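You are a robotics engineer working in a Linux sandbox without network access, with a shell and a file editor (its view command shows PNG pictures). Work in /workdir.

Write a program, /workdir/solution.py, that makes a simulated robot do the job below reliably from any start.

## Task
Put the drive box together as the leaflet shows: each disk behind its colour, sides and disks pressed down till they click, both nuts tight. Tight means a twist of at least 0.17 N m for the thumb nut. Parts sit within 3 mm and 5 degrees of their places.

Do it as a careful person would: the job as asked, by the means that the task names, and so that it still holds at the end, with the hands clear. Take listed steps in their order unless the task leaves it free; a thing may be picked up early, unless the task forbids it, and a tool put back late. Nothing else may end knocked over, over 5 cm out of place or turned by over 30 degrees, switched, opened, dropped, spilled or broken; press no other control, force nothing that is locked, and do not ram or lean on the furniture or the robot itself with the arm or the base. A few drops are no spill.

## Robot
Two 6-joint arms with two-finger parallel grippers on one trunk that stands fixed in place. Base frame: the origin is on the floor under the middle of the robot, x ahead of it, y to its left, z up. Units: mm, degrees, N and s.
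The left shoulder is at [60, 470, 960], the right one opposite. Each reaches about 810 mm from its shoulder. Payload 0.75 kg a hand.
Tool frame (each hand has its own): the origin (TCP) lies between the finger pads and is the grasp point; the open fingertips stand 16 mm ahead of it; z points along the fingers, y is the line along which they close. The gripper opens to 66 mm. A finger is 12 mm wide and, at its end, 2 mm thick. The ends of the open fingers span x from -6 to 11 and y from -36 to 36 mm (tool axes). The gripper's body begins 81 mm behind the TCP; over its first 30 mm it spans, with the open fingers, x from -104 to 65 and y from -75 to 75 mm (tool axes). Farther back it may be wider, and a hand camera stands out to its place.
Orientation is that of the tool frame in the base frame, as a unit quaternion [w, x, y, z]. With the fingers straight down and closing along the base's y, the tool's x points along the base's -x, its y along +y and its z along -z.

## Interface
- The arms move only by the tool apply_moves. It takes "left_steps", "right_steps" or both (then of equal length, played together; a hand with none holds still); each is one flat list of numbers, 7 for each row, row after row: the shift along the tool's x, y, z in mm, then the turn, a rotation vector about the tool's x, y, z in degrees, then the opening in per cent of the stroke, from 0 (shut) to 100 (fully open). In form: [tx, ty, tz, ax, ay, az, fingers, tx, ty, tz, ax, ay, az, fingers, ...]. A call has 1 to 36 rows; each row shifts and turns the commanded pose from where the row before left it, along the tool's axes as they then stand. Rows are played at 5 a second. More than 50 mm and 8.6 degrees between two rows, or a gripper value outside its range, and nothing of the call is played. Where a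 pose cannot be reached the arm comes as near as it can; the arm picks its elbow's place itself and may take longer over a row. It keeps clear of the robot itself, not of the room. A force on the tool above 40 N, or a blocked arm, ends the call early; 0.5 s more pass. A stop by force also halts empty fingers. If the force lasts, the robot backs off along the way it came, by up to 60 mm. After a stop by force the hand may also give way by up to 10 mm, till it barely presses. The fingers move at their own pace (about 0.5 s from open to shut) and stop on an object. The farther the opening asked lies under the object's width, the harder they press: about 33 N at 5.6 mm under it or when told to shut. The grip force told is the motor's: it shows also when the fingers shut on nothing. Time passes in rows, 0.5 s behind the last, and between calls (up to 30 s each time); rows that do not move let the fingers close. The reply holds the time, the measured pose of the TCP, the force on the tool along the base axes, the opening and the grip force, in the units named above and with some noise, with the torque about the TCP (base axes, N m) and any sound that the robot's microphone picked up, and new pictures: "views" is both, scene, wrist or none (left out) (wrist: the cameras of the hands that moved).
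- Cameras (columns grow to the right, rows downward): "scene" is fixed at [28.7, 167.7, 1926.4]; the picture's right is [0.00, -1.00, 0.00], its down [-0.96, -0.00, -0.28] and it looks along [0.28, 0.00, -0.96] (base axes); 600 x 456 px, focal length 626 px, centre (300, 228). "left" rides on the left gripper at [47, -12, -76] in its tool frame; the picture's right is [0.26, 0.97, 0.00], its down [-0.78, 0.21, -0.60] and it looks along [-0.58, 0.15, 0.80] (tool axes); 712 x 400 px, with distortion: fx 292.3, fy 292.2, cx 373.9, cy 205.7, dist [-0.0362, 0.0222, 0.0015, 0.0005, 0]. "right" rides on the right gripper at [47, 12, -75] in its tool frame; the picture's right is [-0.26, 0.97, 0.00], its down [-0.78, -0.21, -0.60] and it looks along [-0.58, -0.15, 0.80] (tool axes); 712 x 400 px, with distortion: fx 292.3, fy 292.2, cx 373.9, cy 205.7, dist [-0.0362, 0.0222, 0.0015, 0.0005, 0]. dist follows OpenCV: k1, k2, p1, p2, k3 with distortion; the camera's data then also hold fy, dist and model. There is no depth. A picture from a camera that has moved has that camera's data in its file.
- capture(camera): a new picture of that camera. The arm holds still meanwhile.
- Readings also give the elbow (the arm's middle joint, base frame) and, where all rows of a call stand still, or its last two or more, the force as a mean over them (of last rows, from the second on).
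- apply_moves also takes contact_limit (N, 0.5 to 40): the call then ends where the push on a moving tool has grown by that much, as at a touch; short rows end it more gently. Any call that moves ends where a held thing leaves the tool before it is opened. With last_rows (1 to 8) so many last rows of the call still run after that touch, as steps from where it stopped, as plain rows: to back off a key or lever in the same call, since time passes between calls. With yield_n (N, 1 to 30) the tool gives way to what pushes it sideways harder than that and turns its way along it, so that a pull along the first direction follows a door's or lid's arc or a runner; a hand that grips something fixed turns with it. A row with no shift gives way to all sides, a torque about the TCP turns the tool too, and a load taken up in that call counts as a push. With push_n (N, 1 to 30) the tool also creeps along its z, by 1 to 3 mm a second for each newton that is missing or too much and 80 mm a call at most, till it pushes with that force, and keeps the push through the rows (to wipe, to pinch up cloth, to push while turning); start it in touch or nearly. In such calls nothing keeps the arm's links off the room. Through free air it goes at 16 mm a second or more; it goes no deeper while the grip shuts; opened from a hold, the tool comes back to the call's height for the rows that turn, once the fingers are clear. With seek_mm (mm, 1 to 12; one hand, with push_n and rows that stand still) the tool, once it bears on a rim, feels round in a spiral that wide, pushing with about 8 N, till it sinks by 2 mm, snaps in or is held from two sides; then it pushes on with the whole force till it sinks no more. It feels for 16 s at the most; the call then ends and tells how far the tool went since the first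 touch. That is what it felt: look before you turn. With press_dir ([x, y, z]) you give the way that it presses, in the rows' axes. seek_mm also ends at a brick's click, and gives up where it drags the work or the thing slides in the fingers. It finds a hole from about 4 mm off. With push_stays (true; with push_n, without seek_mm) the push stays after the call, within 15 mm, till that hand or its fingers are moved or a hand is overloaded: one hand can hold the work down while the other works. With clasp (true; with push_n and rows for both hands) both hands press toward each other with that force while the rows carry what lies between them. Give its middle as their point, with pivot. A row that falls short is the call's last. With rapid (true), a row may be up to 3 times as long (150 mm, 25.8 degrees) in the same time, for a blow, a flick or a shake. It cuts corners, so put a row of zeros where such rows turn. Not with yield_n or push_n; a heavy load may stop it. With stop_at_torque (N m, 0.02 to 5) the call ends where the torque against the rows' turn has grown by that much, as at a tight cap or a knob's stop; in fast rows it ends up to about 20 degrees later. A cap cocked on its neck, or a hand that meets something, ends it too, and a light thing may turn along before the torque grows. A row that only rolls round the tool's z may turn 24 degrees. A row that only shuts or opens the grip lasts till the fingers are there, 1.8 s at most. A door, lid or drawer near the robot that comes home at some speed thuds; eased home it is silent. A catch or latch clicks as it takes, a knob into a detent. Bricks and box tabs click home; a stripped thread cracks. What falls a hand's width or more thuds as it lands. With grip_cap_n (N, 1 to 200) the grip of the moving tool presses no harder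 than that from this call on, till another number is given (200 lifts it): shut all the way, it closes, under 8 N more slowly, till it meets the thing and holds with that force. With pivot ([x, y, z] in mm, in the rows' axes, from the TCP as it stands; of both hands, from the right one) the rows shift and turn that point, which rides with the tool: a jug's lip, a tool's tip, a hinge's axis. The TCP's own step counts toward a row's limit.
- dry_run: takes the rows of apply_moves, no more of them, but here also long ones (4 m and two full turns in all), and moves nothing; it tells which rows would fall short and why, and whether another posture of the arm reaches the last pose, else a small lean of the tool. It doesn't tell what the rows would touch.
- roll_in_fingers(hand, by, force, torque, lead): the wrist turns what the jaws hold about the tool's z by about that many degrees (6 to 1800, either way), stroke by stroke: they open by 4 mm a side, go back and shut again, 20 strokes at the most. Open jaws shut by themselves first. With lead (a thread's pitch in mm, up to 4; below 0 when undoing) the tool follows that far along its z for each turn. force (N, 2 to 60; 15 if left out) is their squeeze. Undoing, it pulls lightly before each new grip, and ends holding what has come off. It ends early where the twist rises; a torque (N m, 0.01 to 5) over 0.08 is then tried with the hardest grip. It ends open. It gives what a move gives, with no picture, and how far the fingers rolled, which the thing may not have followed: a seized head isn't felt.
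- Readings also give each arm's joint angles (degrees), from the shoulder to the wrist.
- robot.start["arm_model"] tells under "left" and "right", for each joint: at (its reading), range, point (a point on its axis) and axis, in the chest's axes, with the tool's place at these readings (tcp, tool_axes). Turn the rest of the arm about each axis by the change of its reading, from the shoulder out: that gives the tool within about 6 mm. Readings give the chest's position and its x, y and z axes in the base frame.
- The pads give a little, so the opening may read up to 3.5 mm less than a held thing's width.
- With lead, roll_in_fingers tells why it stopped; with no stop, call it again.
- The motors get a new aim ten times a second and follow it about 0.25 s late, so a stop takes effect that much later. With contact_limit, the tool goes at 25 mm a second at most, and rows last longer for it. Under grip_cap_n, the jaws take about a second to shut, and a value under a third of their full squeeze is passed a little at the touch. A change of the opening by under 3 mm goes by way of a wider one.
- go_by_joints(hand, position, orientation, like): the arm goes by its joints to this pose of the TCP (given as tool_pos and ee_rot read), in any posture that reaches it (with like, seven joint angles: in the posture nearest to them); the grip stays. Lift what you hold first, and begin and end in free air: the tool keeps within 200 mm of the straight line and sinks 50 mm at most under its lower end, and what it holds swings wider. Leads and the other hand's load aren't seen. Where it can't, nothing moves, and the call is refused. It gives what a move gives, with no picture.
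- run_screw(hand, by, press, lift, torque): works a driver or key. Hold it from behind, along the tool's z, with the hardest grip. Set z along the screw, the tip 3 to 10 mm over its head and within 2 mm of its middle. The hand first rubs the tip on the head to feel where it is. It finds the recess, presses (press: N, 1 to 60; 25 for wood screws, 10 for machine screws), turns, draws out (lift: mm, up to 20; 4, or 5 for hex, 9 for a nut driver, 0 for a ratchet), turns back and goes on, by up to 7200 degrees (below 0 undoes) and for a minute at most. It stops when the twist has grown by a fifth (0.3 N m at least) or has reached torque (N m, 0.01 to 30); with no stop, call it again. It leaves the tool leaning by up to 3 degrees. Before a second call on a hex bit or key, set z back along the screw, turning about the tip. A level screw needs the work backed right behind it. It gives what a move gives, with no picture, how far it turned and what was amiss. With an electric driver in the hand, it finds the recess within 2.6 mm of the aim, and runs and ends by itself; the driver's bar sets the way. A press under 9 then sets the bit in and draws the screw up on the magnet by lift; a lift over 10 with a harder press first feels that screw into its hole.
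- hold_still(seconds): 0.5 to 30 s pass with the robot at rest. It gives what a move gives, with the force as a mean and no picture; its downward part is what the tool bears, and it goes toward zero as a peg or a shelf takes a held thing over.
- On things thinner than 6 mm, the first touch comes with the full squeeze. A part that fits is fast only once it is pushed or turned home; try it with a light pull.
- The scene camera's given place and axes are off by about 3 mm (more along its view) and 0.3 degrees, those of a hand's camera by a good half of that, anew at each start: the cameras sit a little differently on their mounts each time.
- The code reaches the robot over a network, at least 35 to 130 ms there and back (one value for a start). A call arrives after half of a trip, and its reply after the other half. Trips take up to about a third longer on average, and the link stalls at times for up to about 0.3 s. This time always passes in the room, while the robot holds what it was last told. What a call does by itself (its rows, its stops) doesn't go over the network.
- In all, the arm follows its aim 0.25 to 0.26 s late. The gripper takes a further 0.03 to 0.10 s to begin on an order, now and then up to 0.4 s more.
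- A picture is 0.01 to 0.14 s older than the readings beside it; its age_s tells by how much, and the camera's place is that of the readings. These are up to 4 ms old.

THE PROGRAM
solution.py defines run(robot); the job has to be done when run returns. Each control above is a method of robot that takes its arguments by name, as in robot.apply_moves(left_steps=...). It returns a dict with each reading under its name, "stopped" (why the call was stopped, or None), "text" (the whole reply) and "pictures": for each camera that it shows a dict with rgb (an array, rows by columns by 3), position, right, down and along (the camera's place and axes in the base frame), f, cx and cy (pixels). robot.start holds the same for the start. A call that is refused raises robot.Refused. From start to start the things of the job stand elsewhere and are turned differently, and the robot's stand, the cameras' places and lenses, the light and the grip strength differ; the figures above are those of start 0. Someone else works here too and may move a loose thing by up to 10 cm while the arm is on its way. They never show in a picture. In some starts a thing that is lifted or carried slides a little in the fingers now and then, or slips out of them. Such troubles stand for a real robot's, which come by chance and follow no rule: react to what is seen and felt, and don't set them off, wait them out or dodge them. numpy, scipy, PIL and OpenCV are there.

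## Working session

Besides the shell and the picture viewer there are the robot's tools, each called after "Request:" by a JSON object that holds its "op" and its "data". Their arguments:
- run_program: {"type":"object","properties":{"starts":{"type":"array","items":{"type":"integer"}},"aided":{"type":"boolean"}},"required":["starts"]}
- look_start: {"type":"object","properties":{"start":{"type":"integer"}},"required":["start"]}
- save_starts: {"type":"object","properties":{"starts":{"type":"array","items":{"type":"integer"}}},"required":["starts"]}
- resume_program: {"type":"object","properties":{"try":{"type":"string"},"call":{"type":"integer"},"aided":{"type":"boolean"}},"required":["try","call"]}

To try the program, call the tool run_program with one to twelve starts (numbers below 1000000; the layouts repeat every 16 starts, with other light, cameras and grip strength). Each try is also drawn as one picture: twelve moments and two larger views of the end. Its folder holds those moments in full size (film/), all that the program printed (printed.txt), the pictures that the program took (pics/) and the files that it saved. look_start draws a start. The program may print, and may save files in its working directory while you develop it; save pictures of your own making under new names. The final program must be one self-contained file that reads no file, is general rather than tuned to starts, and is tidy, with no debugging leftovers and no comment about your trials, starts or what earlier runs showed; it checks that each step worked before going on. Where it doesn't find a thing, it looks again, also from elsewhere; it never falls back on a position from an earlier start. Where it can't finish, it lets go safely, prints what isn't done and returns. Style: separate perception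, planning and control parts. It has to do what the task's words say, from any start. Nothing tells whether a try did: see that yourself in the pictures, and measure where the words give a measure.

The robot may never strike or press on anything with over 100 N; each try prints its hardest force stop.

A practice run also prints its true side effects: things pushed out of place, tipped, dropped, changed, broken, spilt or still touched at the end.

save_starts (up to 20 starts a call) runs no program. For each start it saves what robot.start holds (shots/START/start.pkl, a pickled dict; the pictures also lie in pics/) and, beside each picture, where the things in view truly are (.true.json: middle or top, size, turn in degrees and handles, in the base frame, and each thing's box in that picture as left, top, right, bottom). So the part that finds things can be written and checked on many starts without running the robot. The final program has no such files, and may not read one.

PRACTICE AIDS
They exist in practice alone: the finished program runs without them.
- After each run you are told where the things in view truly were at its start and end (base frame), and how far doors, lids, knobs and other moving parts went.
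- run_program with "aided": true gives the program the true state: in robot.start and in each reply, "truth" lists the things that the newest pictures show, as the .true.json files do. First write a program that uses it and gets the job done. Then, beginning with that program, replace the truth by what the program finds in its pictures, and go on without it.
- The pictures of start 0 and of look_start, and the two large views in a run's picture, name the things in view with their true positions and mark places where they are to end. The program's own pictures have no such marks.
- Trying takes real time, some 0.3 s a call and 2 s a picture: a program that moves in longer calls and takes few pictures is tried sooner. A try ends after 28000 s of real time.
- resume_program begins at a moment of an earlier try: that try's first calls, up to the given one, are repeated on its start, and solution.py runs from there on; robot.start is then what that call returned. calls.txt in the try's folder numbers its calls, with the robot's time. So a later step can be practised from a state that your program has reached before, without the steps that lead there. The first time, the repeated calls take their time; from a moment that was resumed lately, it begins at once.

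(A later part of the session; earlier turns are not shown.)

Request:
{"op": "run_program", "data": {"starts": [523,529,530,533,536,537,539,540,541,550], "aided": true}}

```text
start 523: the program ran to its end; ended at 1203 s after 588 calls; force stops 0; side effects: none; picture: runs/028_start523/film.png
truly, at the start (base frame, mm): backplane board middle [250.0, 125.0, 764.0], turned -90.0 degrees; fan cassette middle [330.0, -161.0, 802.0], turned -90.0 degrees; dust filter middle [330.0, -101.0, 802.0], turned -90.0 degrees; controller card middle [330.0, -47.0, 802.0], turned -90.0 degrees; drive box lid middle [301.0, 470.0, 762.0], turned -9.0 degrees; front side panel middle [365.0, 327.0, 807.0], turned 0.0 degrees; rear side panel middle [365.0, 278.0, 807.0], turned 0.0 degrees; red disk drive middle [450.0, -119.0, 805.0], turned -90.0 degrees; yellow disk drive middle [450.0, -35.0, 805.0], turned -90.0 degrees; green disk drive middle [450.0, -161.0, 805.0], turned -90.0 degrees; blue disk drive middle [450.0, -77.0, 805.0], turned -90.0 degrees; thumb nut middle [249.0, -66.0, 760.0], turned 61.0 degrees; thumb nut middle [240.0, -120.0, 760.0], turned -90.0 degrees; drive box base middle [370.0, 125.0, 821.0], turned -90.0 degrees; blue job board middle [355.0, 125.0, 762.0], turned -90.0 degrees; drive box leaflet middle [657.0, 76.0, 873.0], turned -94.0 degrees
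truly, at the end (base frame, mm): backplane board middle [370.0, 133.0, 770.0], turned -90.0 degrees; fan cassette middle [330.0, -161.0, 802.0], turned -90.0 degrees; dust filter middle [330.0, -101.0, 802.0], turned -90.0 degrees; controller card middle [418.0, -68.0, 778.0], turned -90.0 degrees; drive box lid middle [301.0, 470.0, 762.0], turned -9.0 degrees; front side panel middle [335.0, 125.0, 821.0], turned -90.0 degrees; rear side panel middle [405.0, 125.0, 821.0], turned -90.0 degrees; red disk drive middle [370.0, 179.0, 822.0], turned -90.0 degrees; yellow disk drive middle [370.0, 153.0, 822.0], turned -90.0 degrees; green disk drive middle [370.0, 127.0, 822.0], turned -90.0 degrees; blue disk drive middle [370.0, 101.0, 822.0], turned -90.0 degrees; thumb nut middle [249.0, -66.0, 760.0], turned 61.0 degrees; thumb nut middle [240.0, -120.0, 760.0], turned -90.0 degrees; blue staff t-shirt middle [577.0, -366.0, 784.0], its own corners (two of the hem, then the upper outer ends) [[483.0, -373.0, 743.0], [587.0, -347.0, 742.0], [496.0, -494.0, 752.0], [508.0, -306.0, 741.0]], the middle of its top edge [687.0, -397.0, 745.0], 12% lying open
backplane, try 1: x
controller, try 1: x
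controller, try 2: the controller is not where it was
Stopped: the controller could not be put in.

start 529: the program ran to its end; ended at 2154 s after 1058 calls; force stops 0; side effects: none; picture: runs/028_start529/film.png
truly, at the start (base frame, mm): backplane board middle [300.0, 125.0, 764.0], turned -90.0 degrees; fan cassette middle [380.0, -161.0, 802.0], turned -90.0 degrees; dust filter middle [380.0, -101.0, 802.0], turned -90.0 degrees; controller card middle [380.0, -47.0, 802.0], turned -90.0 degrees; drive box lid middle [498.0, 421.0, 762.0], turned 14.0 degrees; front side panel middle [415.0, 327.0, 807.0], turned 0.0 degrees; rear side panel middle [415.0, 278.0, 807.0], turned 0.0 degrees; red disk drive middle [500.0, -119.0, 805.0], turned -90.0 degrees; yellow disk drive middle [500.0, -35.0, 805.0], turned -90.0 degrees; green disk drive middle [500.0, -161.0, 805.0], turned -90.0 degrees; blue disk drive middle [500.0, -77.0, 805.0], turned -90.0 degrees; thumb nut middle [290.0, -50.0, 760.0], turned -90.0 degrees; thumb nut middle [290.0, -120.0, 760.0], turned -90.0 degrees; drive box base middle [420.0, 125.0, 821.0], turned -90.0 degrees; blue job board middle [405.0, 125.0, 762.0], turned -90.0 degrees; drive box leaflet middle [715.0, 105.0, 873.0], turned -100.0 degrees
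truly, at the end (base frame, mm): fan cassette middle [419.0, 49.0, 824.0], turned -90.0 degrees; drive box lid middle [420.0, 125.0, 887.0], turned -90.0 degrees; front side panel middle [384.0, 125.0, 821.0], turned -90.0 degrees; rear side panel middle [455.0, 125.0, 821.0], turned -90.0 degrees; thumb nut middle [419.0, 25.0, 887.0], turned -68.0 degrees; thumb nut middle [420.0, 225.0, 887.0], turned -94.0 degrees; blue staff t-shirt middle [627.0, -366.0, 784.0], its own corners (two of the hem, then the upper outer ends) [[533.0, -373.0, 743.0], [637.0, -347.0, 742.0], [546.0, -494.0, 752.0], [558.0, -306.0, 741.0]], the middle of its top edge [737.0, -397.0, 745.0], 12% lying open
backplane, try 1: x
controller, try 1: x
filter, try 1: x
fan, try 1: x
left nut, try 1: x
right nut, try 1: x
The drive box is put together.

start 530: the program ran to its end; ended at 444 s after 226 calls; force stops 0; side effects: store disk0 is still touched; picture: runs/028_start530/film.png
truly, at the start (base frame, mm): backplane board middle [350.0, 125.0, 764.0], turned -90.0 degrees; fan cassette middle [430.0, -161.0, 802.0], turned -90.0 degrees; dust filter middle [430.0, -101.0, 802.0], turned -90.0 degrees; controller card middle [430.0, -47.0, 802.0], turned -90.0 degrees; drive box lid middle [524.0, 484.0, 761.0], turned -105.0 degrees; front side panel middle [465.0, 327.0, 807.0], turned 0.0 degrees; rear side panel middle [465.0, 278.0, 807.0], turned 0.0 degrees; red disk drive middle [550.0, -119.0, 805.0], turned -90.0 degrees; yellow disk drive middle [550.0, -35.0, 805.0], turned -90.0 degrees; green disk drive middle [550.0, -161.0, 805.0], turned -90.0 degrees; blue disk drive middle [550.0, -77.0, 805.0], turned -90.0 degrees; thumb nut middle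 [332.0, -61.0, 760.0], turned -56.0 degrees; thumb nut middle [333.0, -134.0, 760.0], turned 150.0 degrees; drive box base middle [470.0, 125.0, 821.0], turned -90.0 degrees; blue job board middle [455.0, 125.0, 762.0], turned -90.0 degrees
truly, at the end (base frame, mm): backplane board middle [470.0, 133.0, 770.0], turned -90.0 degrees; fan cassette middle [430.0, -161.0, 802.0], turned -90.0 degrees; dust filter middle [430.0, -101.0, 802.0], turned -90.0 degrees; controller card middle [430.0, -48.0, 802.0], turned -90.0 degrees; drive box lid middle [524.0, 484.0, 761.0], turned -105.0 degrees; front side panel middle [435.0, 125.0, 821.0], turned -90.0 degrees; rear side panel middle [505.0, 125.0, 821.0], turned -90.0 degrees; red disk drive middle [297.0, 19.0, 973.0], turned 176.0 degrees; yellow disk drive middle [550.0, -35.0, 805.0], turned -90.0 degrees; green disk drive middle [550.0, -161.0, 805.0], turned -90.0 degrees; blue disk drive middle [550.0, -77.0, 805.0], turned -90.0 degrees; thumb nut middle [332.0, -61.0, 760.0], turned -56.0 degrees; thumb nut middle [333.0, -134.0, 760.0], turned 150.0 degrees; drive box base middle [470.0, 125.0, 821.0], turned -90.0 degrees; blue job board middle [455.0, 125.0, 762.0], turned -90.0 degrees
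red disk, try 1: x
red disk, try 2: the left arm was stopped: out of reach
red disk, try 3: the red disk is held the other way round
Stopped: the red disk could not be put in.
While taking the hands away: there is no free way for the right arm.

start 533: the program ran to its end; ended at 1136 s after 575 calls; force stops 0; side effects: none; picture: runs/028_start533/film.png
truly, at the start (base frame, mm): backplane board middle [400.0, 125.0, 764.0], turned -90.0 degrees; fan cassette middle [480.0, -161.0, 802.0], turned -90.0 degrees; dust filter middle [480.0, -101.0, 802.0], turned -90.0 degrees; controller card middle [480.0, -47.0, 802.0], turned -90.0 degrees; drive box lid middle [536.0, 484.0, 761.0], turned 57.0 degrees; front side panel middle [515.0, 327.0, 807.0], turned 0.0 degrees; rear side panel middle [515.0, 278.0, 807.0], turned 0.0 degrees; red disk drive middle [600.0, -119.0, 805.0], turned -90.0 degrees; yellow disk drive middle [600.0, -35.0, 805.0], turned -90.0 degrees; green disk drive middle [600.0, -161.0, 805.0], turned -90.0 degrees; blue disk drive middle [600.0, -77.0, 805.0], turned -90.0 degrees; thumb nut middle [390.0, -50.0, 760.0], turned -90.0 degrees; thumb nut middle [406.0, -117.0, 760.0], turned -175.0 degrees; drive box base middle [520.0, 125.0, 821.0], turned -90.0 degrees; blue job board middle [505.0, 125.0, 762.0], turned -90.0 degrees
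truly, at the end (base frame, mm): backplane board middle [520.0, 133.0, 770.0], turned -90.0 degrees; fan cassette middle [480.0, -161.0, 802.0], turned -90.0 degrees; dust filter middle [480.0, -101.0, 802.0], turned -90.0 degrees; controller card middle [558.0, -79.0, 777.0], turned 0.0 degrees; drive box lid middle [536.0, 484.0, 761.0], turned 57.0 degrees; front side panel middle [485.0, 125.0, 821.0], turned -90.0 degrees; rear side panel middle [555.0, 125.0, 821.0], turned -90.0 degrees; red disk drive middle [520.0, 179.0, 822.0], turned -90.0 degrees; yellow disk drive middle [520.0, 153.0, 822.0], turned -90.0 degrees; green disk drive middle [520.0, 127.0, 822.0], turned -90.0 degrees; blue disk drive middle [520.0, 101.0, 822.0], turned -90.0 degrees; thumb nut middle [406.0, -117.0, 760.0], turned -175.0 degrees
controller, try 1: x
controller, try 2: the controller lies so that no hand can take it
Stopped: the controller could not be put in.

start 536: the program ran to its end; ended at 1892 s after 985 calls; force stops 0; side effects: none; picture: runs/028_start536/film.png
truly, at the start (base frame, mm): backplane board middle [400.0, 175.0, 764.0], turned -90.0 degrees; fan cassette middle [480.0, -111.0, 802.0], turned -90.0 degrees; dust filter middle [480.0, -51.0, 802.0], turned -90.0 degrees; controller card middle [480.0, 3.0, 802.0], turned -90.0 degrees; drive box lid middle [522.0, 543.0, 760.0], turned -75.0 degrees; front side panel middle [515.0, 377.0, 807.0], turned 0.0 degrees; rear side panel middle [515.0, 328.0, 807.0], turned 0.0 degrees; red disk drive middle [600.0, -69.0, 805.0], turned -90.0 degrees; yellow disk drive middle [600.0, 15.0, 805.0], turned -90.0 degrees; green disk drive middle [600.0, -111.0, 805.0],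 turned -90.0 degrees; blue disk drive middle [600.0, -27.0, 805.0], turned -90.0 degrees; thumb nut middle [390.0, 0.0, 760.0], turned -90.0 degrees; thumb nut middle [383.0, -84.0, 760.0], turned 16.0 degrees; drive box base middle [520.0, 175.0, 821.0], turned -90.0 degrees; blue job board middle [505.0, 175.0, 762.0], turned -90.0 degrees
truly, at the end (base frame, mm): fan cassette middle [512.0, 97.0, 824.0], turned -93.0 degrees; drive box lid middle [515.0, 173.0, 887.0], turned -93.0 degrees; front side panel middle [480.0, 174.0, 821.0], turned -92.0 degrees; rear side panel middle [550.0, 171.0, 821.0], turned -92.0 degrees; thumb nut middle [520.0, 273.0, 887.0], turned 19.0 degrees; thumb nut middle [511.0, 73.0, 887.0], turned -10.0 degrees
controller, try 1: x
filter, try 1: x
lid, try 1: x
left nut, try 1: x
right nut, try 1: x
The drive box is put together.

start 537: the program ran to its end; ended at 1493 s after 749 calls; force stops 0; side effects: none; picture: runs/028_start537/film.png
truly, at the start (base frame, mm): backplane board middle [350.0, 175.0, 764.0], turned -90.0 degrees; fan cassette middle [430.0, -111.0, 802.0], turned -90.0 degrees; dust filter middle [430.0, -51.0, 802.0], turned -90.0 degrees; controller card middle [430.0, 3.0, 802.0], turned -90.0 degrees; drive box lid middle [434.0, 545.0, 759.0], turned -20.0 degrees; front side panel middle [465.0, 377.0, 807.0], turned 0.0 degrees; rear side panel middle [465.0, 328.0, 807.0], turned 0.0 degrees; red disk drive middle [550.0, -69.0, 805.0], turned -90.0 degrees; yellow disk drive middle [550.0, 15.0, 805.0], turned -90.0 degrees; green disk drive middle [550.0, -111.0, 805.0], turned -90.0 degrees; blue disk drive middle [550.0, -27.0, 805.0], turned -90.0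 degrees; thumb nut middle [340.0, 0.0, 760.0], turned -90.0 degrees; thumb nut middle [354.0, -66.0, 760.0], turned 29.0 degrees; drive box base middle [470.0, 175.0, 821.0], turned -90.0 degrees; blue job board middle [455.0, 175.0, 762.0], turned -90.0 degrees
truly, at the end (base frame, mm): fan cassette middle [515.0, -187.0, 755.0], turned 90.0 degrees; dust filter middle [470.0, 252.0, 824.0], turned -90.0 degrees; controller card middle [470.0, 123.0, 824.0], turned -90.0 degrees; drive box lid middle [434.0, 545.0, 759.0], turned -20.0 degrees; front side panel middle [435.0, 175.0, 821.0], turned -90.0 degrees; rear side panel middle [505.0, 175.0, 821.0], turned -90.0 degrees; red disk drive middle [470.0, 229.0, 822.0], turned -90.0 degrees; yellow disk drive middle [470.0, 203.0, 822.0], turned -90.0 degrees; green disk drive middle [470.0, 177.0, 822.0], turned -90.0 degrees; blue disk drive middle [470.0, 151.0, 822.0], turned -90.0 degrees; thumb nut middle [340.0, 0.0, 760.0], turned -90.0 degrees; thumb nut middle [354.0, -66.0, 760.0], turned 29.0 degrees
front panel, try 1: x
controller, try 1: x
fan, try 1: x
fan, try 2: the fan lies so that no hand can take it
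Stopped: the fan could not be put in.

start 539: the program ran to its end; ended at 1173 s after 558 calls; force stops 0; side effects: none; picture: runs/028_start539/film.png
truly, at the start (base frame, mm): backplane board middle [250.0, 125.0, 764.0], turned -90.0 degrees; fan cassette middle [330.0, -161.0, 802.0], turned -90.0 degrees; dust filter middle [330.0, -101.0, 802.0], turned -90.0 degrees; controller card middle [330.0, -47.0, 802.0], turned -90.0 degrees; drive box lid middle [301.0, 470.0, 762.0], turned -9.0 degrees; front side panel middle [365.0, 327.0, 807.0], turned 0.0 degrees; rear side panel middle [365.0, 278.0, 807.0], turned 0.0 degrees; red disk drive middle [450.0, -119.0, 805.0], turned -90.0 degrees; yellow disk drive middle [450.0, -35.0, 805.0], turned -90.0 degrees; green disk drive middle [450.0, -161.0, 805.0], turned -90.0 degrees; blue disk drive middle [450.0, -77.0, 805.0], turned -90.0 degrees; thumb nut middle [249.0, -66.0, 760.0], turned 61.0 degrees; thumb nut middle [240.0, -120.0, 760.0], turned -90.0 degrees; drive box base middle [370.0, 125.0, 821.0], turned -90.0 degrees; blue job board middle [355.0, 125.0, 762.0], turned -90.0 degrees; drive box leaflet middle [657.0, 76.0, 873.0], turned -94.0 degrees
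truly, at the end (base frame, mm): fan cassette middle [331.0, -161.0, 802.0], turned -90.0 degrees; dust filter middle [330.0, -101.0, 802.0], turned -90.0 degrees; controller card middle [235.0, -176.0, 756.0], turned 146.0 degrees; drive box lid middle [301.0, 471.0, 762.0], turned -9.0 degrees; front side panel middle [335.0, 125.0, 821.0], turned -90.0 degrees; rear side panel middle [405.0, 125.0, 821.0], turned -90.0 degrees; red disk drive middle [370.0, 179.0, 822.0], turned -90.0 degrees; yellow disk drive middle [370.0, 153.0, 822.0], turned -90.0 degrees; green disk drive middle [370.0, 127.0, 822.0], turned -90.0 degrees; blue disk drive middle [370.0, 101.0, 822.0], turned -90.0 degrees; thumb nut middle [248.0, -72.0, 761.0], turned 40.0 degrees; thumb nut middle [240.0, -119.0, 760.0], turned -95.0 degrees; blue staff t-shirt middle [577.0, -366.0, 784.0], its own corners (two of the hem, then the upper outer ends) [[483.0, -373.0, 743.0], [587.0, -347.0, 742.0], [496.0, -494.0, 752.0], [508.0, -306.0, 741.0]], the middle of its top edge [687.0, -397.0, 745.0], 12% lying open
controller, try 1: x
controller, try 2: the fingers missed the controller
controller, try 4: the controller lies so that no hand can take it
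Stopped: the controller could not be put in.

start 540: the program ran to its end; ended at 2041 s after 999 calls; force stops 0; side effects: none; picture: runs/028_start540/film.png
truly, at the start (base frame, mm): backplane board middle [300.0, 225.0, 764.0], turned -90.0 degrees; fan cassette middle [380.0, -61.0, 802.0], turned -90.0 degrees; dust filter middle [380.0, -1.0, 802.0], turned -90.0 degrees; controller card middle [380.0, 53.0, 802.0], turned -90.0 degrees; drive box lid middle [440.0, 558.0, 762.0], turned 16.0 degrees; front side panel middle [415.0, 427.0, 807.0], turned 0.0 degrees; rear side panel middle [415.0, 378.0, 807.0], turned 0.0 degrees; red disk drive middle [500.0, -19.0, 805.0], turned -90.0 degrees; yellow disk drive middle [500.0, 65.0, 805.0], turned -90.0 degrees; green disk drive middle [500.0, -61.0, 805.0], turned -90.0 degrees; blue disk drive middle [500.0, 23.0, 805.0], turned -90.0 degrees; thumb nut middle [290.0, 50.0, 760.0], turned -90.0 degrees; thumb nut middle [290.0, -20.0, 760.0], turned -90.0 degrees; drive box base middle [420.0, 225.0, 821.0], turned -90.0 degrees; blue job board middle [405.0, 225.0, 762.0], turned -90.0 degrees; blue staff t-shirt middle [627.0, -266.0, 784.0], its own corners (two of the hem, then the upper outer ends) [[533.0, -273.0, 743.0], [637.0, -247.0, 742.0], [546.0, -394.0, 752.0], [558.0, -206.0, 741.0]], the middle of its top edge [737.0, -297.0, 745.0], 12% lying open
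truly, at the end (base frame, mm): drive box lid middle [421.0, 224.0, 887.0], turned -90.0 degrees; front side panel middle [385.0, 225.0, 821.0], turned -90.0 degrees; thumb nut middle [420.0, 325.0, 887.0], turned 95.0 degrees; thumb nut middle [420.0, 125.0, 887.0], turned -148.0 degrees; drive box base middle [420.0, 225.0, 821.0], turned -90.0 degrees; blue job board middle [405.0, 225.0, 762.0], turned -90.0 degrees
controller, try 1: x
fan, try 1: x
fan, try 2: the fan is held the other way round
left nut, try 1: x
right nut, try 1: x
right nut, try 2: the right nut lies so that no hand can take it
The drive box is put together.

start 541: the program ran to its end; ended at 1284 s after 661 calls; force stops 0; side effects: none; picture: runs/028_start541/film.png
truly, at the start (base frame, mm): backplane board middle [350.0, 225.0, 764.0], turned -90.0 degrees; fan cassette middle [430.0, -61.0, 802.0], turned -90.0 degrees; dust filter middle [430.0, -1.0, 802.0], turned -90.0 degrees; controller card middle [430.0, 53.0, 802.0], turned -90.0 degrees; drive box lid middle [455.0, 590.0, 760.0], turned 56.0 degrees; front side panel middle [465.0, 427.0, 807.0], turned 0.0 degrees; rear side panel middle [465.0, 378.0, 807.0], turned 0.0 degrees; red disk drive middle [550.0, -19.0, 805.0], turned -90.0 degrees; yellow disk drive middle [550.0, 65.0, 805.0], turned -90.0 degrees; green disk drive middle [550.0, -61.0, 805.0], turned -90.0 degrees; blue disk drive middle [550.0, 23.0, 805.0], turned -90.0 degrees; thumb nut middle [325.0, 66.0, 760.0], turned 6.0 degrees; thumb nut middle [340.0, -20.0, 760.0], turned -90.0 degrees; drive box base middle [470.0, 225.0, 821.0], turned -90.0 degrees; blue job board middle [455.0, 225.0, 762.0], turned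 -90.0 degrees
truly, at the end (base frame, mm): backplane board middle [470.0, 233.0, 770.0], turned -90.0 degrees; fan cassette middle [446.0, -149.0, 755.0], turned 90.0 degrees; dust filter middle [470.0, 302.0, 824.0], turned -90.0 degrees; controller card middle [470.0, 173.0, 824.0], turned -90.0 degrees; drive box lid middle [455.0, 590.0, 760.0], turned 56.0 degrees; front side panel middle [435.0, 225.0, 821.0], turned -90.0 degrees; rear side panel middle [505.0, 225.0, 821.0], turned -90.0 degrees; red disk drive middle [470.0, 279.0, 822.0], turned -90.0 degrees; yellow disk drive middle [470.0, 253.0, 822.0], turned -90.0 degrees; green disk drive middle [470.0, 227.0, 822.0], turned -90.0 degrees; blue disk drive middle [470.0, 201.0, 822.0], turned -90.0 degrees; thumb nut middle [325.0, 66.0, 760.0], turned 6.0 degrees; thumb nut middle [340.0, -20.0, 760.0], turned -90.0 degrees; drive box base middle [470.0, 225.0, 821.0], turned -90.0 degrees; blue job board middle [455.0, 225.0, 762.0], turned -90.0 degrees
rear panel, try 1: x
fan, try 1: x
fan, try 2: the fan lies so that no hand can take it
Stopped: the fan could not be put in.

start 550: the program ran to its end; ended at 1377 s after 678 calls; force stops 0; side effects: none; picture: runs/028_start550/film.png
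truly, at the start (base frame, mm): backplane board middle [300.0, 125.0, 764.0], turned -90.0 degrees; fan cassette middle [380.0, -161.0, 802.0], turned -90.0 degrees; dust filter middle [380.0, -101.0, 802.0], turned -90.0 degrees; controller card middle [380.0, -47.0, 802.0], turned -90.0 degrees; drive box lid middle [419.0, 505.0, 759.0], turned -56.0 degrees; front side panel middle [415.0, 327.0, 807.0], turned 0.0 degrees; rear side panel middle [415.0, 278.0, 807.0], turned 0.0 degrees; red disk drive middle [500.0, -119.0, 805.0], turned -90.0 degrees; yellow disk drive middle [500.0, -35.0, 805.0], turned -90.0 degrees; green disk drive middle [500.0, -161.0, 805.0], turned -90.0 degrees; blue disk drive middle [500.0, -77.0, 805.0], turned -90.0 degrees; thumb nut middle [310.0, -65.0, 760.0], turned -179.0 degrees; thumb nut middle [312.0, -109.0, 760.0], turned -88.0 degrees; drive box base middle [420.0, 125.0, 821.0], turned -90.0 degrees; blue job board middle [405.0, 125.0, 762.0], turned -90.0 degrees; drive box leaflet middle [711.0, 28.0, 873.0], turned -84.0 degrees
truly, at the end (base frame, mm): backplane board middle [420.0, 133.0, 770.0], turned -90.0 degrees; fan cassette middle [375.0, -231.0, 757.0], turned 90.0 degrees; dust filter middle [420.0, 203.0, 824.0], turned -90.0 degrees; controller card middle [420.0, 73.0, 824.0], turned -90.0 degrees; drive box lid middle [419.0, 505.0, 759.0], turned -56.0 degrees; front side panel middle [385.0, 125.0, 821.0], turned -90.0 degrees; rear side panel middle [455.0, 125.0, 821.0], turned -90.0 degrees; red disk drive middle [420.0, 179.0, 822.0], turned -90.0 degrees; yellow disk drive middle [420.0, 153.0, 822.0], turned -90.0 degrees; green disk drive middle [420.0, 127.0, 822.0], turned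 -90.0 degrees; blue disk drive middle [420.0, 101.0, 822.0], turned -90.0 degrees; thumb nut middle [310.0, -65.0, 760.0], turned -179.0 degrees; thumb nut middle [312.0, -109.0, 760.0], turned -88.0 degrees; blue staff t-shirt middle [627.0, -365.0, 784.0], its own corners (two of the hem, then the upper outer ends) [[533.0, -373.0, 743.0], [637.0, -347.0, 742.0], [546.0, -494.0, 752.0], [558.0, -306.0, 741.0]], the middle of its top edge [737.0, -397.0, 745.0], 12% lying open
green disk, try 1: x
filter, try 1: x
fan, try 1: x
fan, try 2: the fan lies so that no hand can take it
Stopped: the fan could not be put in.
```

```bash
cd /workdir; wc src/*.py; cat dev/mk.sh; cat src/g_skills.py
```

```text
   156    662   5649 src/a_geometry.py
   276   1875  13976 src/b_kit.py
   246   1515  13610 src/c_vision.py
   480   3030  25897 src/d_world.py
   443   3087  23861 src/e_plan.py
   173    937   8515 src/f_arm.py
   502   2631  24549 src/g_skills.py
    60    172   2014 src/h_job.py
  2336  13909 118071 total
cd /workdir; cat src/[a-z]_*.py dev/rec.py dev/$1.py > solution.py; python3 -m py_compile solution.py


# =====================================================================================================
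# Control, part 2: getting about and looking
# =====================================================================================================

LOOKOUTS = [(0, 330, 0), (-120, 330, 0), (100, 400, 0), (-130, 120, 0), (100, 0, 0), (-130, -40, 0), (0, -250, 0),
            (-130, -330, 0), (-130, -200, 0)]


class Scout:
    """Moves both arms through free air, and looks with their cameras."""

    def __init__(self, robot):
        self.world = World()
        self.planner = Planner(self.world)
        self.link = Link(robot, self.world)
        self.arms = {side: Arm(self.link, side) for side in SIDES}

    def travel(self, arm, joints):
        """Takes an arm to these joint readings by a free way. The other arm makes way if it is idle."""
        other, width = self.arms[OTHER[arm.side]], max(arm.width, arm.opening)
        room, empty = Room(self.world, arm.side), Room(self.world, arm.side, alone=True)
        way = room.route(arm.joints, joints, width)
        crowded = not way or room.clearance(joints, width) < min(18, empty.clearance(joints, width))
        if crowded and not self.world.load(other.side) and not self.is_parked(other):
            self.take_way(other, Room(self.world, other.side).route(other.joints, parked(other.side), STROKE))
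            way = Room(self.world, arm.side).route(arm.joints, joints, width)
        self.take_way(arm, way)

    def take_way(self, arm, way):
        if not way:
            raise Trouble(f'there is no free way for the {arm.side} arm')
        for stop in way:
            arm.swing(stop, rest=2 * (stop is way[-1]))
        if hand_gap(arm.tool, self.world.tool(OTHER[arm.side])) > 55:
            arm.anchor()
        arm.learn()

    @staticmethod
    def is_parked(arm):
        return np.abs(arm.joints - parked(arm.side)).max() < 5

    def park(self, *arms):
        for arm in arms or self.arms.values():
            if not self.is_parked(arm):
                self.travel(arm, parked(arm.side))

    def look(self, arm):
        return self.world.see(arm.side, self.link.picture(arm.side))

    def take_viewpoint(self, arm, *wish, avoid=()):
        """Brings a hand's camera near to a wished view. Tells whether it could."""
        arm.opening = STROKE
        for joints in itertools.islice(self.planner.viewpoints(arm.side, *wish, avoid), 4):
            if Room(self.world, arm.side).route(arm.joints, joints, STROKE):
                self.travel(arm, joints)
                return True
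        return False

    def sights(self, target, distance, angles=((0, 0),), side=None):
        """Looks at a point with a free hand, the nearer one if none is named, from each angle (swing and pitch)."""
        side = side or self.planner.nearer_hand(target)
        arm = self.arms[OTHER[side] if self.world.load(side) else side]
        self.park(self.arms[OTHER[arm.side]])
        for swing, pitch in angles:
            if self.take_viewpoint(arm, target, distance, self.planner.bearing(arm.side, target) + swing, pitch):
                yield self.look(arm)

    def get_ready(self):
        """Finds the board, and calibrates both arms by it."""
        found = self.world.find_board(self.link.picture('scene'))
        for arm in self.arms.values():
            arm.anchor()
        for waist in (0, 30, -20):
            for arm in self.arms.values():
                arm.swing(parked(arm.side) + (waist, 0, 0, 0, 0, 0), rest=2)
            if found or self.world.find_board(self.link.picture('scene')):
                break
        else:
            raise Trouble('the job board is not to be seen')
        for side, wishes in CALIBRATION_VIEWS.items():
            self.park(self.arms[OTHER[side]])
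            scores = []
            for wish in wishes:
                if self.take_viewpoint(self.arms[side], *wish):
                    picture = self.link.picture(side)
                    self.world.see_fingers(side, picture)
                    scores.append(self.world.see(side, picture).score)
            if np.count_nonzero(scores) < 2:
                raise Trouble(f'the {side} hand does not see the job board')

    def find_box(self):
        """Finds the box anew, since it may have been pushed along the board."""
        outside = [part for part in self.world.things(but=self.world.base) if not part.hand and not part.in_box]
        before = self.world.calibration.board()
        for part in outside:
            part.landmark = False
        self.world.calibration.doubt_board(6)
        sights = list(self.sights((0, 0, 60), 280, ((0, 25), (35, 10))))
        for part in outside:
            part.put(inv(self.world.calibration.board()) @ before @ part.pose, spread((1, 1, 0.1), (0.03, 0.03, 0.3)))
        for sight in sights:
            self.world.measure(self.world.board, sight)
        self.world.board.landmark = not self.world.of_kind('lid')[0].in_box

    def read_colours(self, read, target, angles):
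        if not any(read(sight) for sight in self.sights(target, 220, angles)):
            raise Trouble('the colours cannot be told apart')

    def find(self, part):
        """Finds a part that no hand holds."""
        last = part.seat if part.last_seen is None else part.last_seen
        for place in (self.world.rack(part), part.seat) if part.last_seen is not None else ():
            if place is not None and np.hypot(*(place - last)[:2, 3]) < 60 and self.find_at(part, place):
                return
        part.put(None, part.doubt)
        fallen = any(each.fallen for each in self.world.of_kind(part.kind))
        lies_flat = part.kind in ('backplane', 'lid', 'nut') and not fallen
        if not (lies_flat and self.find_loose(part) or self.find_fallen(part, last)):
            part.pose, part.last_seen = None, last
            raise Trouble(f'the {part.name} is nowhere to be seen')

    def find_at(self, part, place):
        part.put(place, spread((0.5, 0.5, 3), 1) if part.kind == 'nut' else spread((1.5, 1.5, 3), 3))
        return any(self.world.measure(part, sight) > 0.6
                   for sight in self.sights(apply(place, part.top), 200, ((0, 20), (30, 35))))

    def find_loose(self, part):
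        """Looks from close by where the scene camera seems to show a part, and then all over the place."""
        twins = [other for other in self.world.of_kind(part.kind) if other is not part and not other.in_box]
        for twin in twins:
            twin.put(None, twin.doubt)
        self.park()
        guesses = self.world.guesses(part, self.world.overview(self.link.picture('scene')))
        targets = [place[:3, 3] for likeness, place in guesses[:4] if likeness > 1.0]
        for target in targets + LOOKOUTS[::1 if part.kind == 'lid' else -1]:
            for sight in self.sights(target, 260 if part.kind == 'lid' else 180):
                if self.world.spot(part, sight):
                    for twin in twins:
                        self.world.spot(twin, sight)
                    return True
        return False

    def side_sights(self, arm):
        """Looks from a little beside where a hand's camera stands, along each of the picture's axes."""
        middle, room = arm.tool, Room(self.world, arm.side)
        for step in (shift(x=35), shift(y=35)):
            for joints in (arm.joints_at(middle @ step), arm.joints_at(middle @ inv(step))):
                if slack(joints) > 0 and room.clearance(joints, STROKE) > 20:
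                    arm.swing(joints, rest=3)
                    yield self.look(arm)
                    break

    def find_fallen(self, part, last):
        """Looks for a part that may lie anyhow: under the place where it last was, and then farther and farther off."""
        under = apply(last, part.shape.middle) * (1, 1, 0)
        for target in [under, *sorted(LOOKOUTS, key=lambda lookout: np.linalg.norm(lookout - under))[:4]]:
            near, groups = self.planner.nearer_hand(target), []
            for side, angles in ((near, ((0, 5), (50, 35), (-45, 35))), (OTHER[near], ((0, 35),))):
                sights = self.sights(np.add(target, (0, 0, 20)), 230 if part.kind == 'nut' else 310, angles, side)
                groups += [[sight, *self.side_sights(self.arms[side])] for sight in sights]
            if groups and self.world.locate(part, groups, target, last):
                return True
        return False


# =====================================================================================================
# Control, part 3: handling the parts
# =====================================================================================================

SEARCH = [(0, 0), (0, 0), (0.5, 0.3), (-0.5, -0.3), (0, 0), (0.3, -0.6), (-0.3, 0.6), (0, 0),
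          (1, 0), (-1, 0), (0, 1), (0, -1)]
ENTRY_STEPS = {  # how far under its rim a part is sent, and how far it has to get
    'backplane': [(5, 2.5)], 'panel': [(8, 4)], 'disk': [(8, 4), (17, 11)], 'card': [(8, 4), (17, 11)],
    'lid': [(13, 10)], 'nut': [(5, 1), (8, 3)]}
PUSHES = (5, 10, 16, 22, 27)
GRASP_TOLERANCE = (1, 1, 1.5, 1, 1, 1)
SEATED, MOST_HANDOVERS = 2.0, 4
SNUG, TIGHT, FIRM = 0.1, 0.23, 0.28  # twists as read, in N m; the last joint's friction adds about 0.04
MOST_TURNS, NUT_PUSH = 12, 6.0


class Spanner:
    """A hand that works round a nut on its stud, and leans on it lightly so that the box stays put."""

    def __init__(self, arm, nut, grip, first, last):
        self.arm, self.nut, self.grip = arm, nut, grip
        self.first, self.last, self.yaw = first, last, (first + last) / 2
        self.snug, self.borne = False, 0.0

    def tool(self, yaw, lift=0.0):
        """The tool's pose at this yaw. Along a stroke it draws the box back to where that stood."""
        place = self.nut.pose[:3, 3]
        back = np.clip(1.3 * (self.nut.seat[:2, 3] - place[:2]), -7, 7) * (self.first - yaw) / (self.first - self.last)
        return pose(place + (*back, lift), rot(z=yaw)) @ self.grip.tool

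    def turn_to(self, yaw, **options):
        yaws = np.linspace(self.yaw, yaw, int(abs(yaw - self.yaw) / 8) + 2)[1:]
        self.arm.follow([self.arm.joints_at(self.tool(each)) for each in yaws], slop=0.6, **options)
        self.yaw = yaw

    def grip_anew(self):
        """Swings back with open fingers, looks where the nut is, and shuts on it."""
        arm, nut = self.arm, self.nut
        self.turn_to(self.first, rest=2)
        arm.anchor()
        nut.doubt = spread((2, 2, 0.2), 0.1)
        arm.world.measure(nut, arm.world.glance(arm.side, arm.link.picture(arm.side)))
        arm.settle(self.tool(self.first), (0.9, 0.9, 1.5, 1.5, 1.5, 3), tries=3)
        arm.shut_on(nut, self.grip)

    def spin(self):
        """Turns the nut clockwise to the end of the stroke, or till it gets snug."""
        start, middle = self.yaw, (self.yaw + self.last) / 2
        try:
            self.turn_to(self.last, push=NUT_PUSH, stop_at_torque=SNUG)
            self.snug = self.arm.twist() > SNUG + 0.04
        except Trouble:
            if 'torque' not in str(self.arm.link.reply['stopped']):
                raise
            self.snug, self.yaw = True, middle + wrap(heading(self.arm.tool @ inv(self.grip.tool)) - middle)
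        sunk = min(THREAD_PITCH * (start - self.yaw) / 360, self.nut.pose[2, 3] - self.nut.seat[2, 3])
        self.nut.pose = shift(z=-sunk) @ self.nut.pose

    def stroke(self):
        """Turns the gripped nut, by small steps once it is snug. Tells whether it has got tight."""
        twists = []
        while self.yaw > self.last and len(twists) < 25:
            if not self.snug:
                self.spin()
                twists = []
                continue
            self.turn_to(self.yaw - 3, push=NUT_PUSH)
            twists.append(self.arm.twist())
            twist = sum(twists[-4:]) / 4
            self.borne, self.snug = max(self.borne, twist), len(twists) < 7 or twist > SNUG
            if self.borne > (FIRM if len(twists) < 20 else TIGHT):
                return True
        return False


class Fitter(Scout):
    """Takes parts up and puts them into the box."""

    def close_on(self, arm, part, grip):
        """Shuts the fingers on a part and notes how it sits in them."""
        place = self.world.place(part)
        arm.shut_on(part, grip)
        x, _, z, _, swing, _ = to_step(inv(arm.tool @ pose(PAD)) @ place @ grip.tool @ pose(PAD))
        held = pose(PAD) @ from_step([x, 0, z, 0, swing, 0]) @ pose(-PAD) @ inv(grip.hold)
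        part.put(held, seen_as(pose(-PAD) @ held, grip.doubt), arm.side)

    def take(self, part, side, grip):
        arm = self.arms[side]
        part.put(self.planner.taking(side, part, grip), part.doubt + spread(1, 1))
        arm.opening = STROKE
        self.travel(arm, arm.joints_at(part.pose @ grip.tool @ STAND_OFF))
        if self.world.measure(part, self.look(arm)) < (World.POOR_FIT if part.fallen else World.GOOD_FIT):
            raise Trouble(f'the {part.name} is not where it was')
        arm.opening = grip.width + grip.room
        goal = part.pose @ grip.tool
        arm.glide(goal @ shift(z=-28))
        arm.learn()
        arm.glide(goal, 30)
        arm.settle(goal, GRASP_TOLERANCE)
        self.close_on(arm, part, grip)
        arm.glide(shift(z=grip.lift) @ goal, 30)
        arm.learn()

    def set_down(self, part):
        """Puts a held part into its rack or onto the board."""
        arm, place = self.arms[part.hand], self.planner.resting_place(part)
        tool = place @ inv(part.pose)
        self.travel(arm, arm.joints_at(shift(z=LIFT) @ tool))
        self.inspect(part)
        arm.glide(place @ inv(part.pose), 25)
        self.let_go(part, place, WIDE_GAP, LIFT)

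    def let_go(self, part, place, room, rise):
        arm = self.arms[part.hand]
        away = shift(z=rise) @ place @ inv(part.pose)
        arm.open(arm.width + room)
        part.put(place, spread((0.7, 0.7, 0.5), 1))
        arm.glide(away, 40)

    def hand_over(self, part):
        """Passes a part to the other hand."""
        giver, taker = self.arms[part.hand], self.arms[OTHER[part.hand]]
        grip, place = self.planner.handover(part)
        self.travel(giver, giver.joints_at(place @ inv(part.pose)))
        taker.opening = STROKE
        self.travel(taker, taker.joints_at(aside(taker.side, self.world.place(part) @ grip.tool, giver.tool)))
        score = self.inspect(part)
        part.doubt = part.doubt + spread(1.5, 0.7)
        if max(score, self.size_up(part, self.look(taker))) < World.FAIR_FIT:
            raise Trouble(f'neither hand sees the {part.name}')
        goal = self.world.place(part) @ grip.tool
        taker.opening = grip.width + WIDE_GAP
        taker.glide(goal, 35)
        taker.settle(goal, GRASP_TOLERANCE)
        try:
            self.close_on(taker, part, grip)
        finally:
            free = self.arms[OTHER[part.hand]]
            free.open(grip.width + WIDE_GAP + 6)
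            free.glide(aside(free.side, free.tool, self.world.tool(part.hand)))

    def inspect(self, part, watcher=None):
        """Measures how a part sits in the fingers, by that hand's camera and by the watching hand's."""
        arm = self.arms[part.hand]
        down = np.r_[-arm.tool[2, :3] * (1, 0, 1), 0, 0, 0]
        slide = spread((1.2, 0.05, 1.2), (0.2, 3, 0.2)) + 4 ** 2 * np.outer(down, down)
        part.doubt = part.doubt + seen_as(pose(-PAD) @ part.pose, slide)
        sights = [self.look(each) for each in (watcher, arm) if each]
        return max(self.size_up(part, sight) for sight in sights)

    def size_up(self, part, sight):
        """Measures a held part. If it has fallen, it may now show a side that was hidden."""
        if part.fallen and part.kind != 'nut' and self.world.flip(part, sight):
            raise Trouble(f'the {part.name} is held the other way round')
        return self.world.measure(part, sight)

    def height(self, part):
        return (inv(part.seat) @ self.world.place(part))[2, 3]

    def fetch(self, part):
        """Takes a part up; if no hand could put it in from there, it is first moved to a handier place."""
        if part.pose is None:
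            self.find(part)
        if part.kind == 'nut':
            stud = part.seat[:3, 3]
            part.seat = pose(stud, rot(z=self.planner.bearing(self.planner.nearer_hand(stud), stud)))
        plan = self.planner.first_grip(part)
        move = None if plan else self.planner.moving_grip(part)
        if move:
            self.take(part, *move)
            self.set_down(part)
            plan = self.planner.first_grip(part)
        self.take(part, *plan or self.planner.odd_grip(part))

    def regrip(self, part):
        """Passes a part from hand to hand till one can put it in. Tells how far over its seat that one must let go."""
        for _ in range(MOST_HANDOVERS + 1):
            for leeway in (0, 2):
                drop = self.planner.drop(part.hand, part, inv(part.pose), self.arms[part.hand].width + 1, leeway)
                if drop < np.inf:
                    return drop
            self.hand_over(part)
        raise Trouble(f'no grip on the {part.name} lets a hand put it in')

    def enter(self, part, watcher):
        """Gets the foot of a held part into its slot, or onto its studs. It is in if the hand can follow it down."""
        arm = self.arms[part.hand]
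        tolerance = (0.45, 0.45, 1.6, 0.7, 0.7, 2) if part.kind == 'nut' else (0.6, 0.6, 1.8, 0.6, 0.6, 0.35)
        for count, (x, y) in enumerate(SEARCH):
            arm.glide(over_seat(part, part.rim + (10 if count == 0 else 7)), 30)
            arm.learn()
            self.inspect(part, watcher)
            hover = shift(x, y) @ over_seat(part, part.rim + 3)
            arm.glide(hover, 20)
            arm.settle(hover, tolerance, part.pose[:3, 3], 6)
            for depth, enough in ENTRY_STEPS[part.kind]:
                arm.glide(shift(z=-3 - depth) @ hover, 12, rest=3)
                if self.height(part) > part.rim - enough:
                    break
            else:
                return
        raise Trouble(f'the {part.name} does not go in')

    def slide_down(self, part, lowest):
        """Lowers a held part along its slot, and checks on the way that nothing holds it back."""
        for height in np.linspace(self.height(part), lowest, 5)[1:]:
            self.arms[part.hand].glide(over_seat(part, height), 40)
            if self.height(part) > height + 7:
                raise Trouble(f'the {part.name} sticks in its slot')

    def put_in(self, part):
        """Lowers a held part into its seat and lets go. Tells whether it was felt to be down."""
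        drop = self.regrip(part)
        arm, watcher = self.arms[part.hand], self.arms[OTHER[part.hand]]
        self.travel(arm, raised(arm.joints_at(over_seat(part, part.rim + HOVER)), 22))
        view = apply(part.seat, (0, 0, part.rim + 15)), 280, 50 if arm.side == 'left' else -70, 30
        if part.kind == 'nut':
            view = view[0], 220, view[2], 48
        way_in = self.world.calibration.bodies(arm.side, arm.joints_at(over_seat(part, 0)), STROKE)
        self.take_viewpoint(watcher, *view, avoid=way_in)
        self.inspect(part, watcher)
        clicks = self.link.clicks
        self.enter(part, watcher)
        if part.slotted:
            self.slide_down(part, max(drop, 6))
        if part.kind == 'nut':
            self.let_go(part, shift(z=self.height(part)) @ part.seat, WIDE_GAP, 35)
            return False
        arm.glide(over_seat(part, drop), 15)
        if part.latches and not drop:
            self.push_home(arm, over_seat(part, 0), clicks, PUSHES)
        if part.kind == 'panel' and self.link.clicks <= clicks:
            self.inspect(part, watcher)
            if self.height(part) > part.rim / 2:
                raise Trouble(f'the {part.name} stands on its rail')
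        down = self.height(part) < SEATED
        self.let_go(part, part.seat, NARROW_GAP + 1, drop + 35)
        return down

    def push_home(self, arm, tool, clicks, pushes):
        """Pushes ever harder till one more latch has clicked. Tells how far over this pose the tool stayed."""
        for newtons in pushes:
            if self.link.clicks <= clicks:
                arm.push(tool, newtons)
        height = -arm.miss(tool, FINGERTIP)[2]
        arm.push(tool, 0)
        return height

    def press(self, part):
        """Presses a part down with the shut fingertips, and checks by their height that it is in its seat."""
        side, tool = self.planner.pressing(part)
        arm = self.arms[side]
        arm.opening = 0
        self.travel(arm, arm.joints_at(shift(z=30) @ tool))
        arm.glide(shift(z=11) @ tool, 30)
        arm.settle(shift(z=11) @ tool, (1, 1, 2, 2, 2, 2))
        height = self.push_home(arm, tool, self.link.clicks, PUSHES if part.latches else PUSHES[:1])
        arm.glide(shift(z=40) @ tool)
        if height > SEATED + 1:
            raise Trouble(f'the {part.name} stays {height:.0f} mm over its seat')

    def latch_all(self):
        """Presses the sides and disks in the box, the latest first, till each is known to have clicked."""
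        parts = [part for part in self.world.parts if part.latches and part.in_box]
        for part in parts[::-1]:
            if self.link.clicks < len(parts):
                self.press(part)
        if self.link.clicks < len(parts):
            print('A click was not heard, though all sides and disks have been pressed down.')
        self.link.clicks = len(parts)

    def screw_down(self, nut):
        """Turns a nut down its stud, stroke by stroke, till it is tight."""
        side, grip, first, last = self.planner.turning(nut)
        arm, middle = self.arms[side], (first + last) / 2
        spanner = Spanner(arm, nut, grip, first, last)
        self.park(self.arms[OTHER[side]])
        arm.opening = grip.width + WIDE_GAP
        self.travel(arm, arm.joints_at(spanner.tool(middle, 25)))
        arm.glide(spanner.tool(middle), 30)
        for _ in range(int(360 * MOST_TURNS / (first - last))):
            spanner.grip_anew()
            tight = spanner.stroke()
            arm.open(grip.width + WIDE_GAP)
            if tight:
                print(f'The {nut.name} has borne a twist read as {spanner.borne:.2f} N m.')
                spanner.turn_to(middle)
                arm.glide(spanner.tool(middle, 35), 40)
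                arm.anchor()
                nut.put(nut.seat, spread(0.3, 0.5))
                return
        raise Trouble(f'the {nut.name} does not get tight')

    def check_seat(self, part):
        """Looks how a part sits in the box. Only the flat parts show well enough to be judged by it."""
        exposed = part.kind in ('backplane', 'lid')
        if exposed:
            part.doubt = spread((1.5, 1.5, 3), 3)
        for arm in self.arms.values():
            if not self.is_parked(arm):
                arm.open(STROKE)
                self.world.measure(part, self.look(arm))
        if exposed and part.askew:
            raise Trouble(f'the {part.name} sits askew')
        part.landmark = True

    def install(self, part):
        """Brings a part from wherever it is to its seat, and makes sure that it is fast there."""
        if not part.hand and (not part.in_box or part.askew and not part.slotted and part.kind != 'nut'):
            self.fetch(part)
        down = self.put_in(part) if part.hand else False
        if part.kind == 'nut':
            self.screw_down(part)
            self.find_box()
        elif not part.latches and not down:
            self.press(part)
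        if part.kind not in ('lid', 'nut'):
            self.latch_all()
        self.check_seat(part)

    def get_clear(self):
        """After a mishap: notes whether a hand has lost its load, and lifts the hands out of the work."""
        for arm in self.arms.values():
            part = self.world.load(arm.side)
            if part:
                arm.open(0)
            if part and arm.width < EMPTY:
                part.put(self.world.place(part), part.doubt)
                part.fallen = True
            elif not part:
                arm.open(arm.width + NARROW_GAP)
            if part and part.hand and gap(self.world.place(part), shift(z=self.height(part)) @ part.seat)[0] < 15:
                arm.glide(shift(z=max(part.rim + HOVER - self.height(part), 0)) @ arm.tool, 30)
            elif not self.is_parked(arm) and arm.tool[2, 3] < LID_TOP + LIFT:
                arm.swing(raised(arm.joints, LIFT), rest=2)
```

```bash
cd /workdir; cat src/h_job.py; cat dev/e14.py
```

```text
# =====================================================================================================
# The job
# =====================================================================================================

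TRIES = 6


def install_with_retries(fitter, part):
    for attempt in range(TRIES):
        try:
            if attempt:
                fitter.get_clear()
                if not part.hand:
                    fitter.find(part)
            fitter.install(part)
            return
        except Trouble as trouble:
            print(f'{part.name}, try {attempt + 1}: {trouble}')
    raise Trouble(f'the {part.name} could not be put in')


def assemble(fitter, done):
    world = fitter.world
    fitter.get_ready()
    fitter.read_colours(world.read_disks, (80, np.mean(DISK_RACKS), DISK_HEIGHT), ((0, 10), (30, 25), (-20, 0)))
    front = world.of_kind('panel')[1]
    while len(done) < len(world.parts):
        part = world.parts[len(done)]
        install_with_retries(fitter, part)
        done.append(part)
        if part is front:
            fitter.read_colours(world.read_swatches, apply(front.seat, (0, np.mean(BAYS), SWATCH_Z)),
                                ((25, 45), (0, 55), (45, 30)))


def stand_down(fitter):
    """Sets down what is still held, and takes both hands away from the work."""
    for part in fitter.world.parts:
        if part.hand:
            fitter.set_down(part)
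    fitter.park()


def run(robot):
    fitter, done = Fitter(robot), []
    steps = [stand_down]
    try:
        assemble(fitter, done)
        print('The drive box is put together.')
    except (Trouble, robot.Refused) as trouble:
        print(f'Stopped: {trouble}.')
        print('Not done:', ', '.join(part.name for part in fitter.world.parts if part not in done))
        steps.insert(0, Fitter.get_clear)
    for step in steps:
        try:
            step(fitter)
        except (Trouble, robot.Refused) as trouble:
            print(f'While taking the hands away: {trouble}.')

_take=Fitter.take;RNG=[None];DONE=set();_print=print
ODDS={'card':.45,'nut':1,'disk':.08,'panel':.15,'backplane':.2,'lid':.3}
def print(*a):
    say('TROUBLE',*a);k=a[0].split(':')[-1]
    if k==' x' or k not in DONE and 'borne' not in k and 'Not done' not in a[0]: DONE.add(k);_print(a[0][:130])
def take(c,p,side,grip):
    say('TAKE',p.name,side,type(grip).__name__,grip.pitch,round(grip.cost),round(grip.width,1));_take(c,p,side,grip);rng=RNG[0]
    if p.name not in DONE and not DONE.add(p.name) and rng.random()<ODDS[p.kind]:
        a=c.arms[p.hand];more=rng.choice([40,70]) if p.latches else 5 if p.kind=='nut' else rng.choice([0,5,10,25])
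        a.swing(raised(a.joints,more)+rng.normal(size=6)*(.25,0,0,1,1,1))
        a.opening=a.width+12;a.swing(raised(a.joints,40),rest=2);raise Trouble('x')
Fitter.take=take
_ho=Fitter.hand_over
def ho(c,p): say('HANDOVER',p.name,p.hand);_ho(c,p)
Fitter.hand_over=ho
_loc=World.locate
def loc(w,p,groups,*a):
    checkpoint(FIT[0],f'LOCATE {p.name} {[[s.view.call for s in g] for g in groups]}');World.measure=_meas;n=len(FITS)
    r=_loc(w,p,groups,*a);World.measure=_m;del FITS[n:]
    say('LOCATED',[(round(float(s),2),apply(P,p.shape.middle).round().tolist(),round(tilt(P))) for s,P,_ in sorted(w.rated,key=lambda r:-r[0])[:3]]);return r
World.locate=loc
_run=run;_iwr=install_with_retries;FIT=[None]
def install_with_retries(c,p):
    FIT[0]=c
    try: _iwr(c,p);checkpoint(c,p.name+' in')
    except Trouble as e:
        raise
def run(robot):
    LOG.append(dict(robot.start));RNG[0]=np.random.default_rng(int(abs(robot.start['pictures']['scene']['position'][0])*10))
    try: _run(robot)
    except Exception: traceback.print_exc()
    finally: finish()
```

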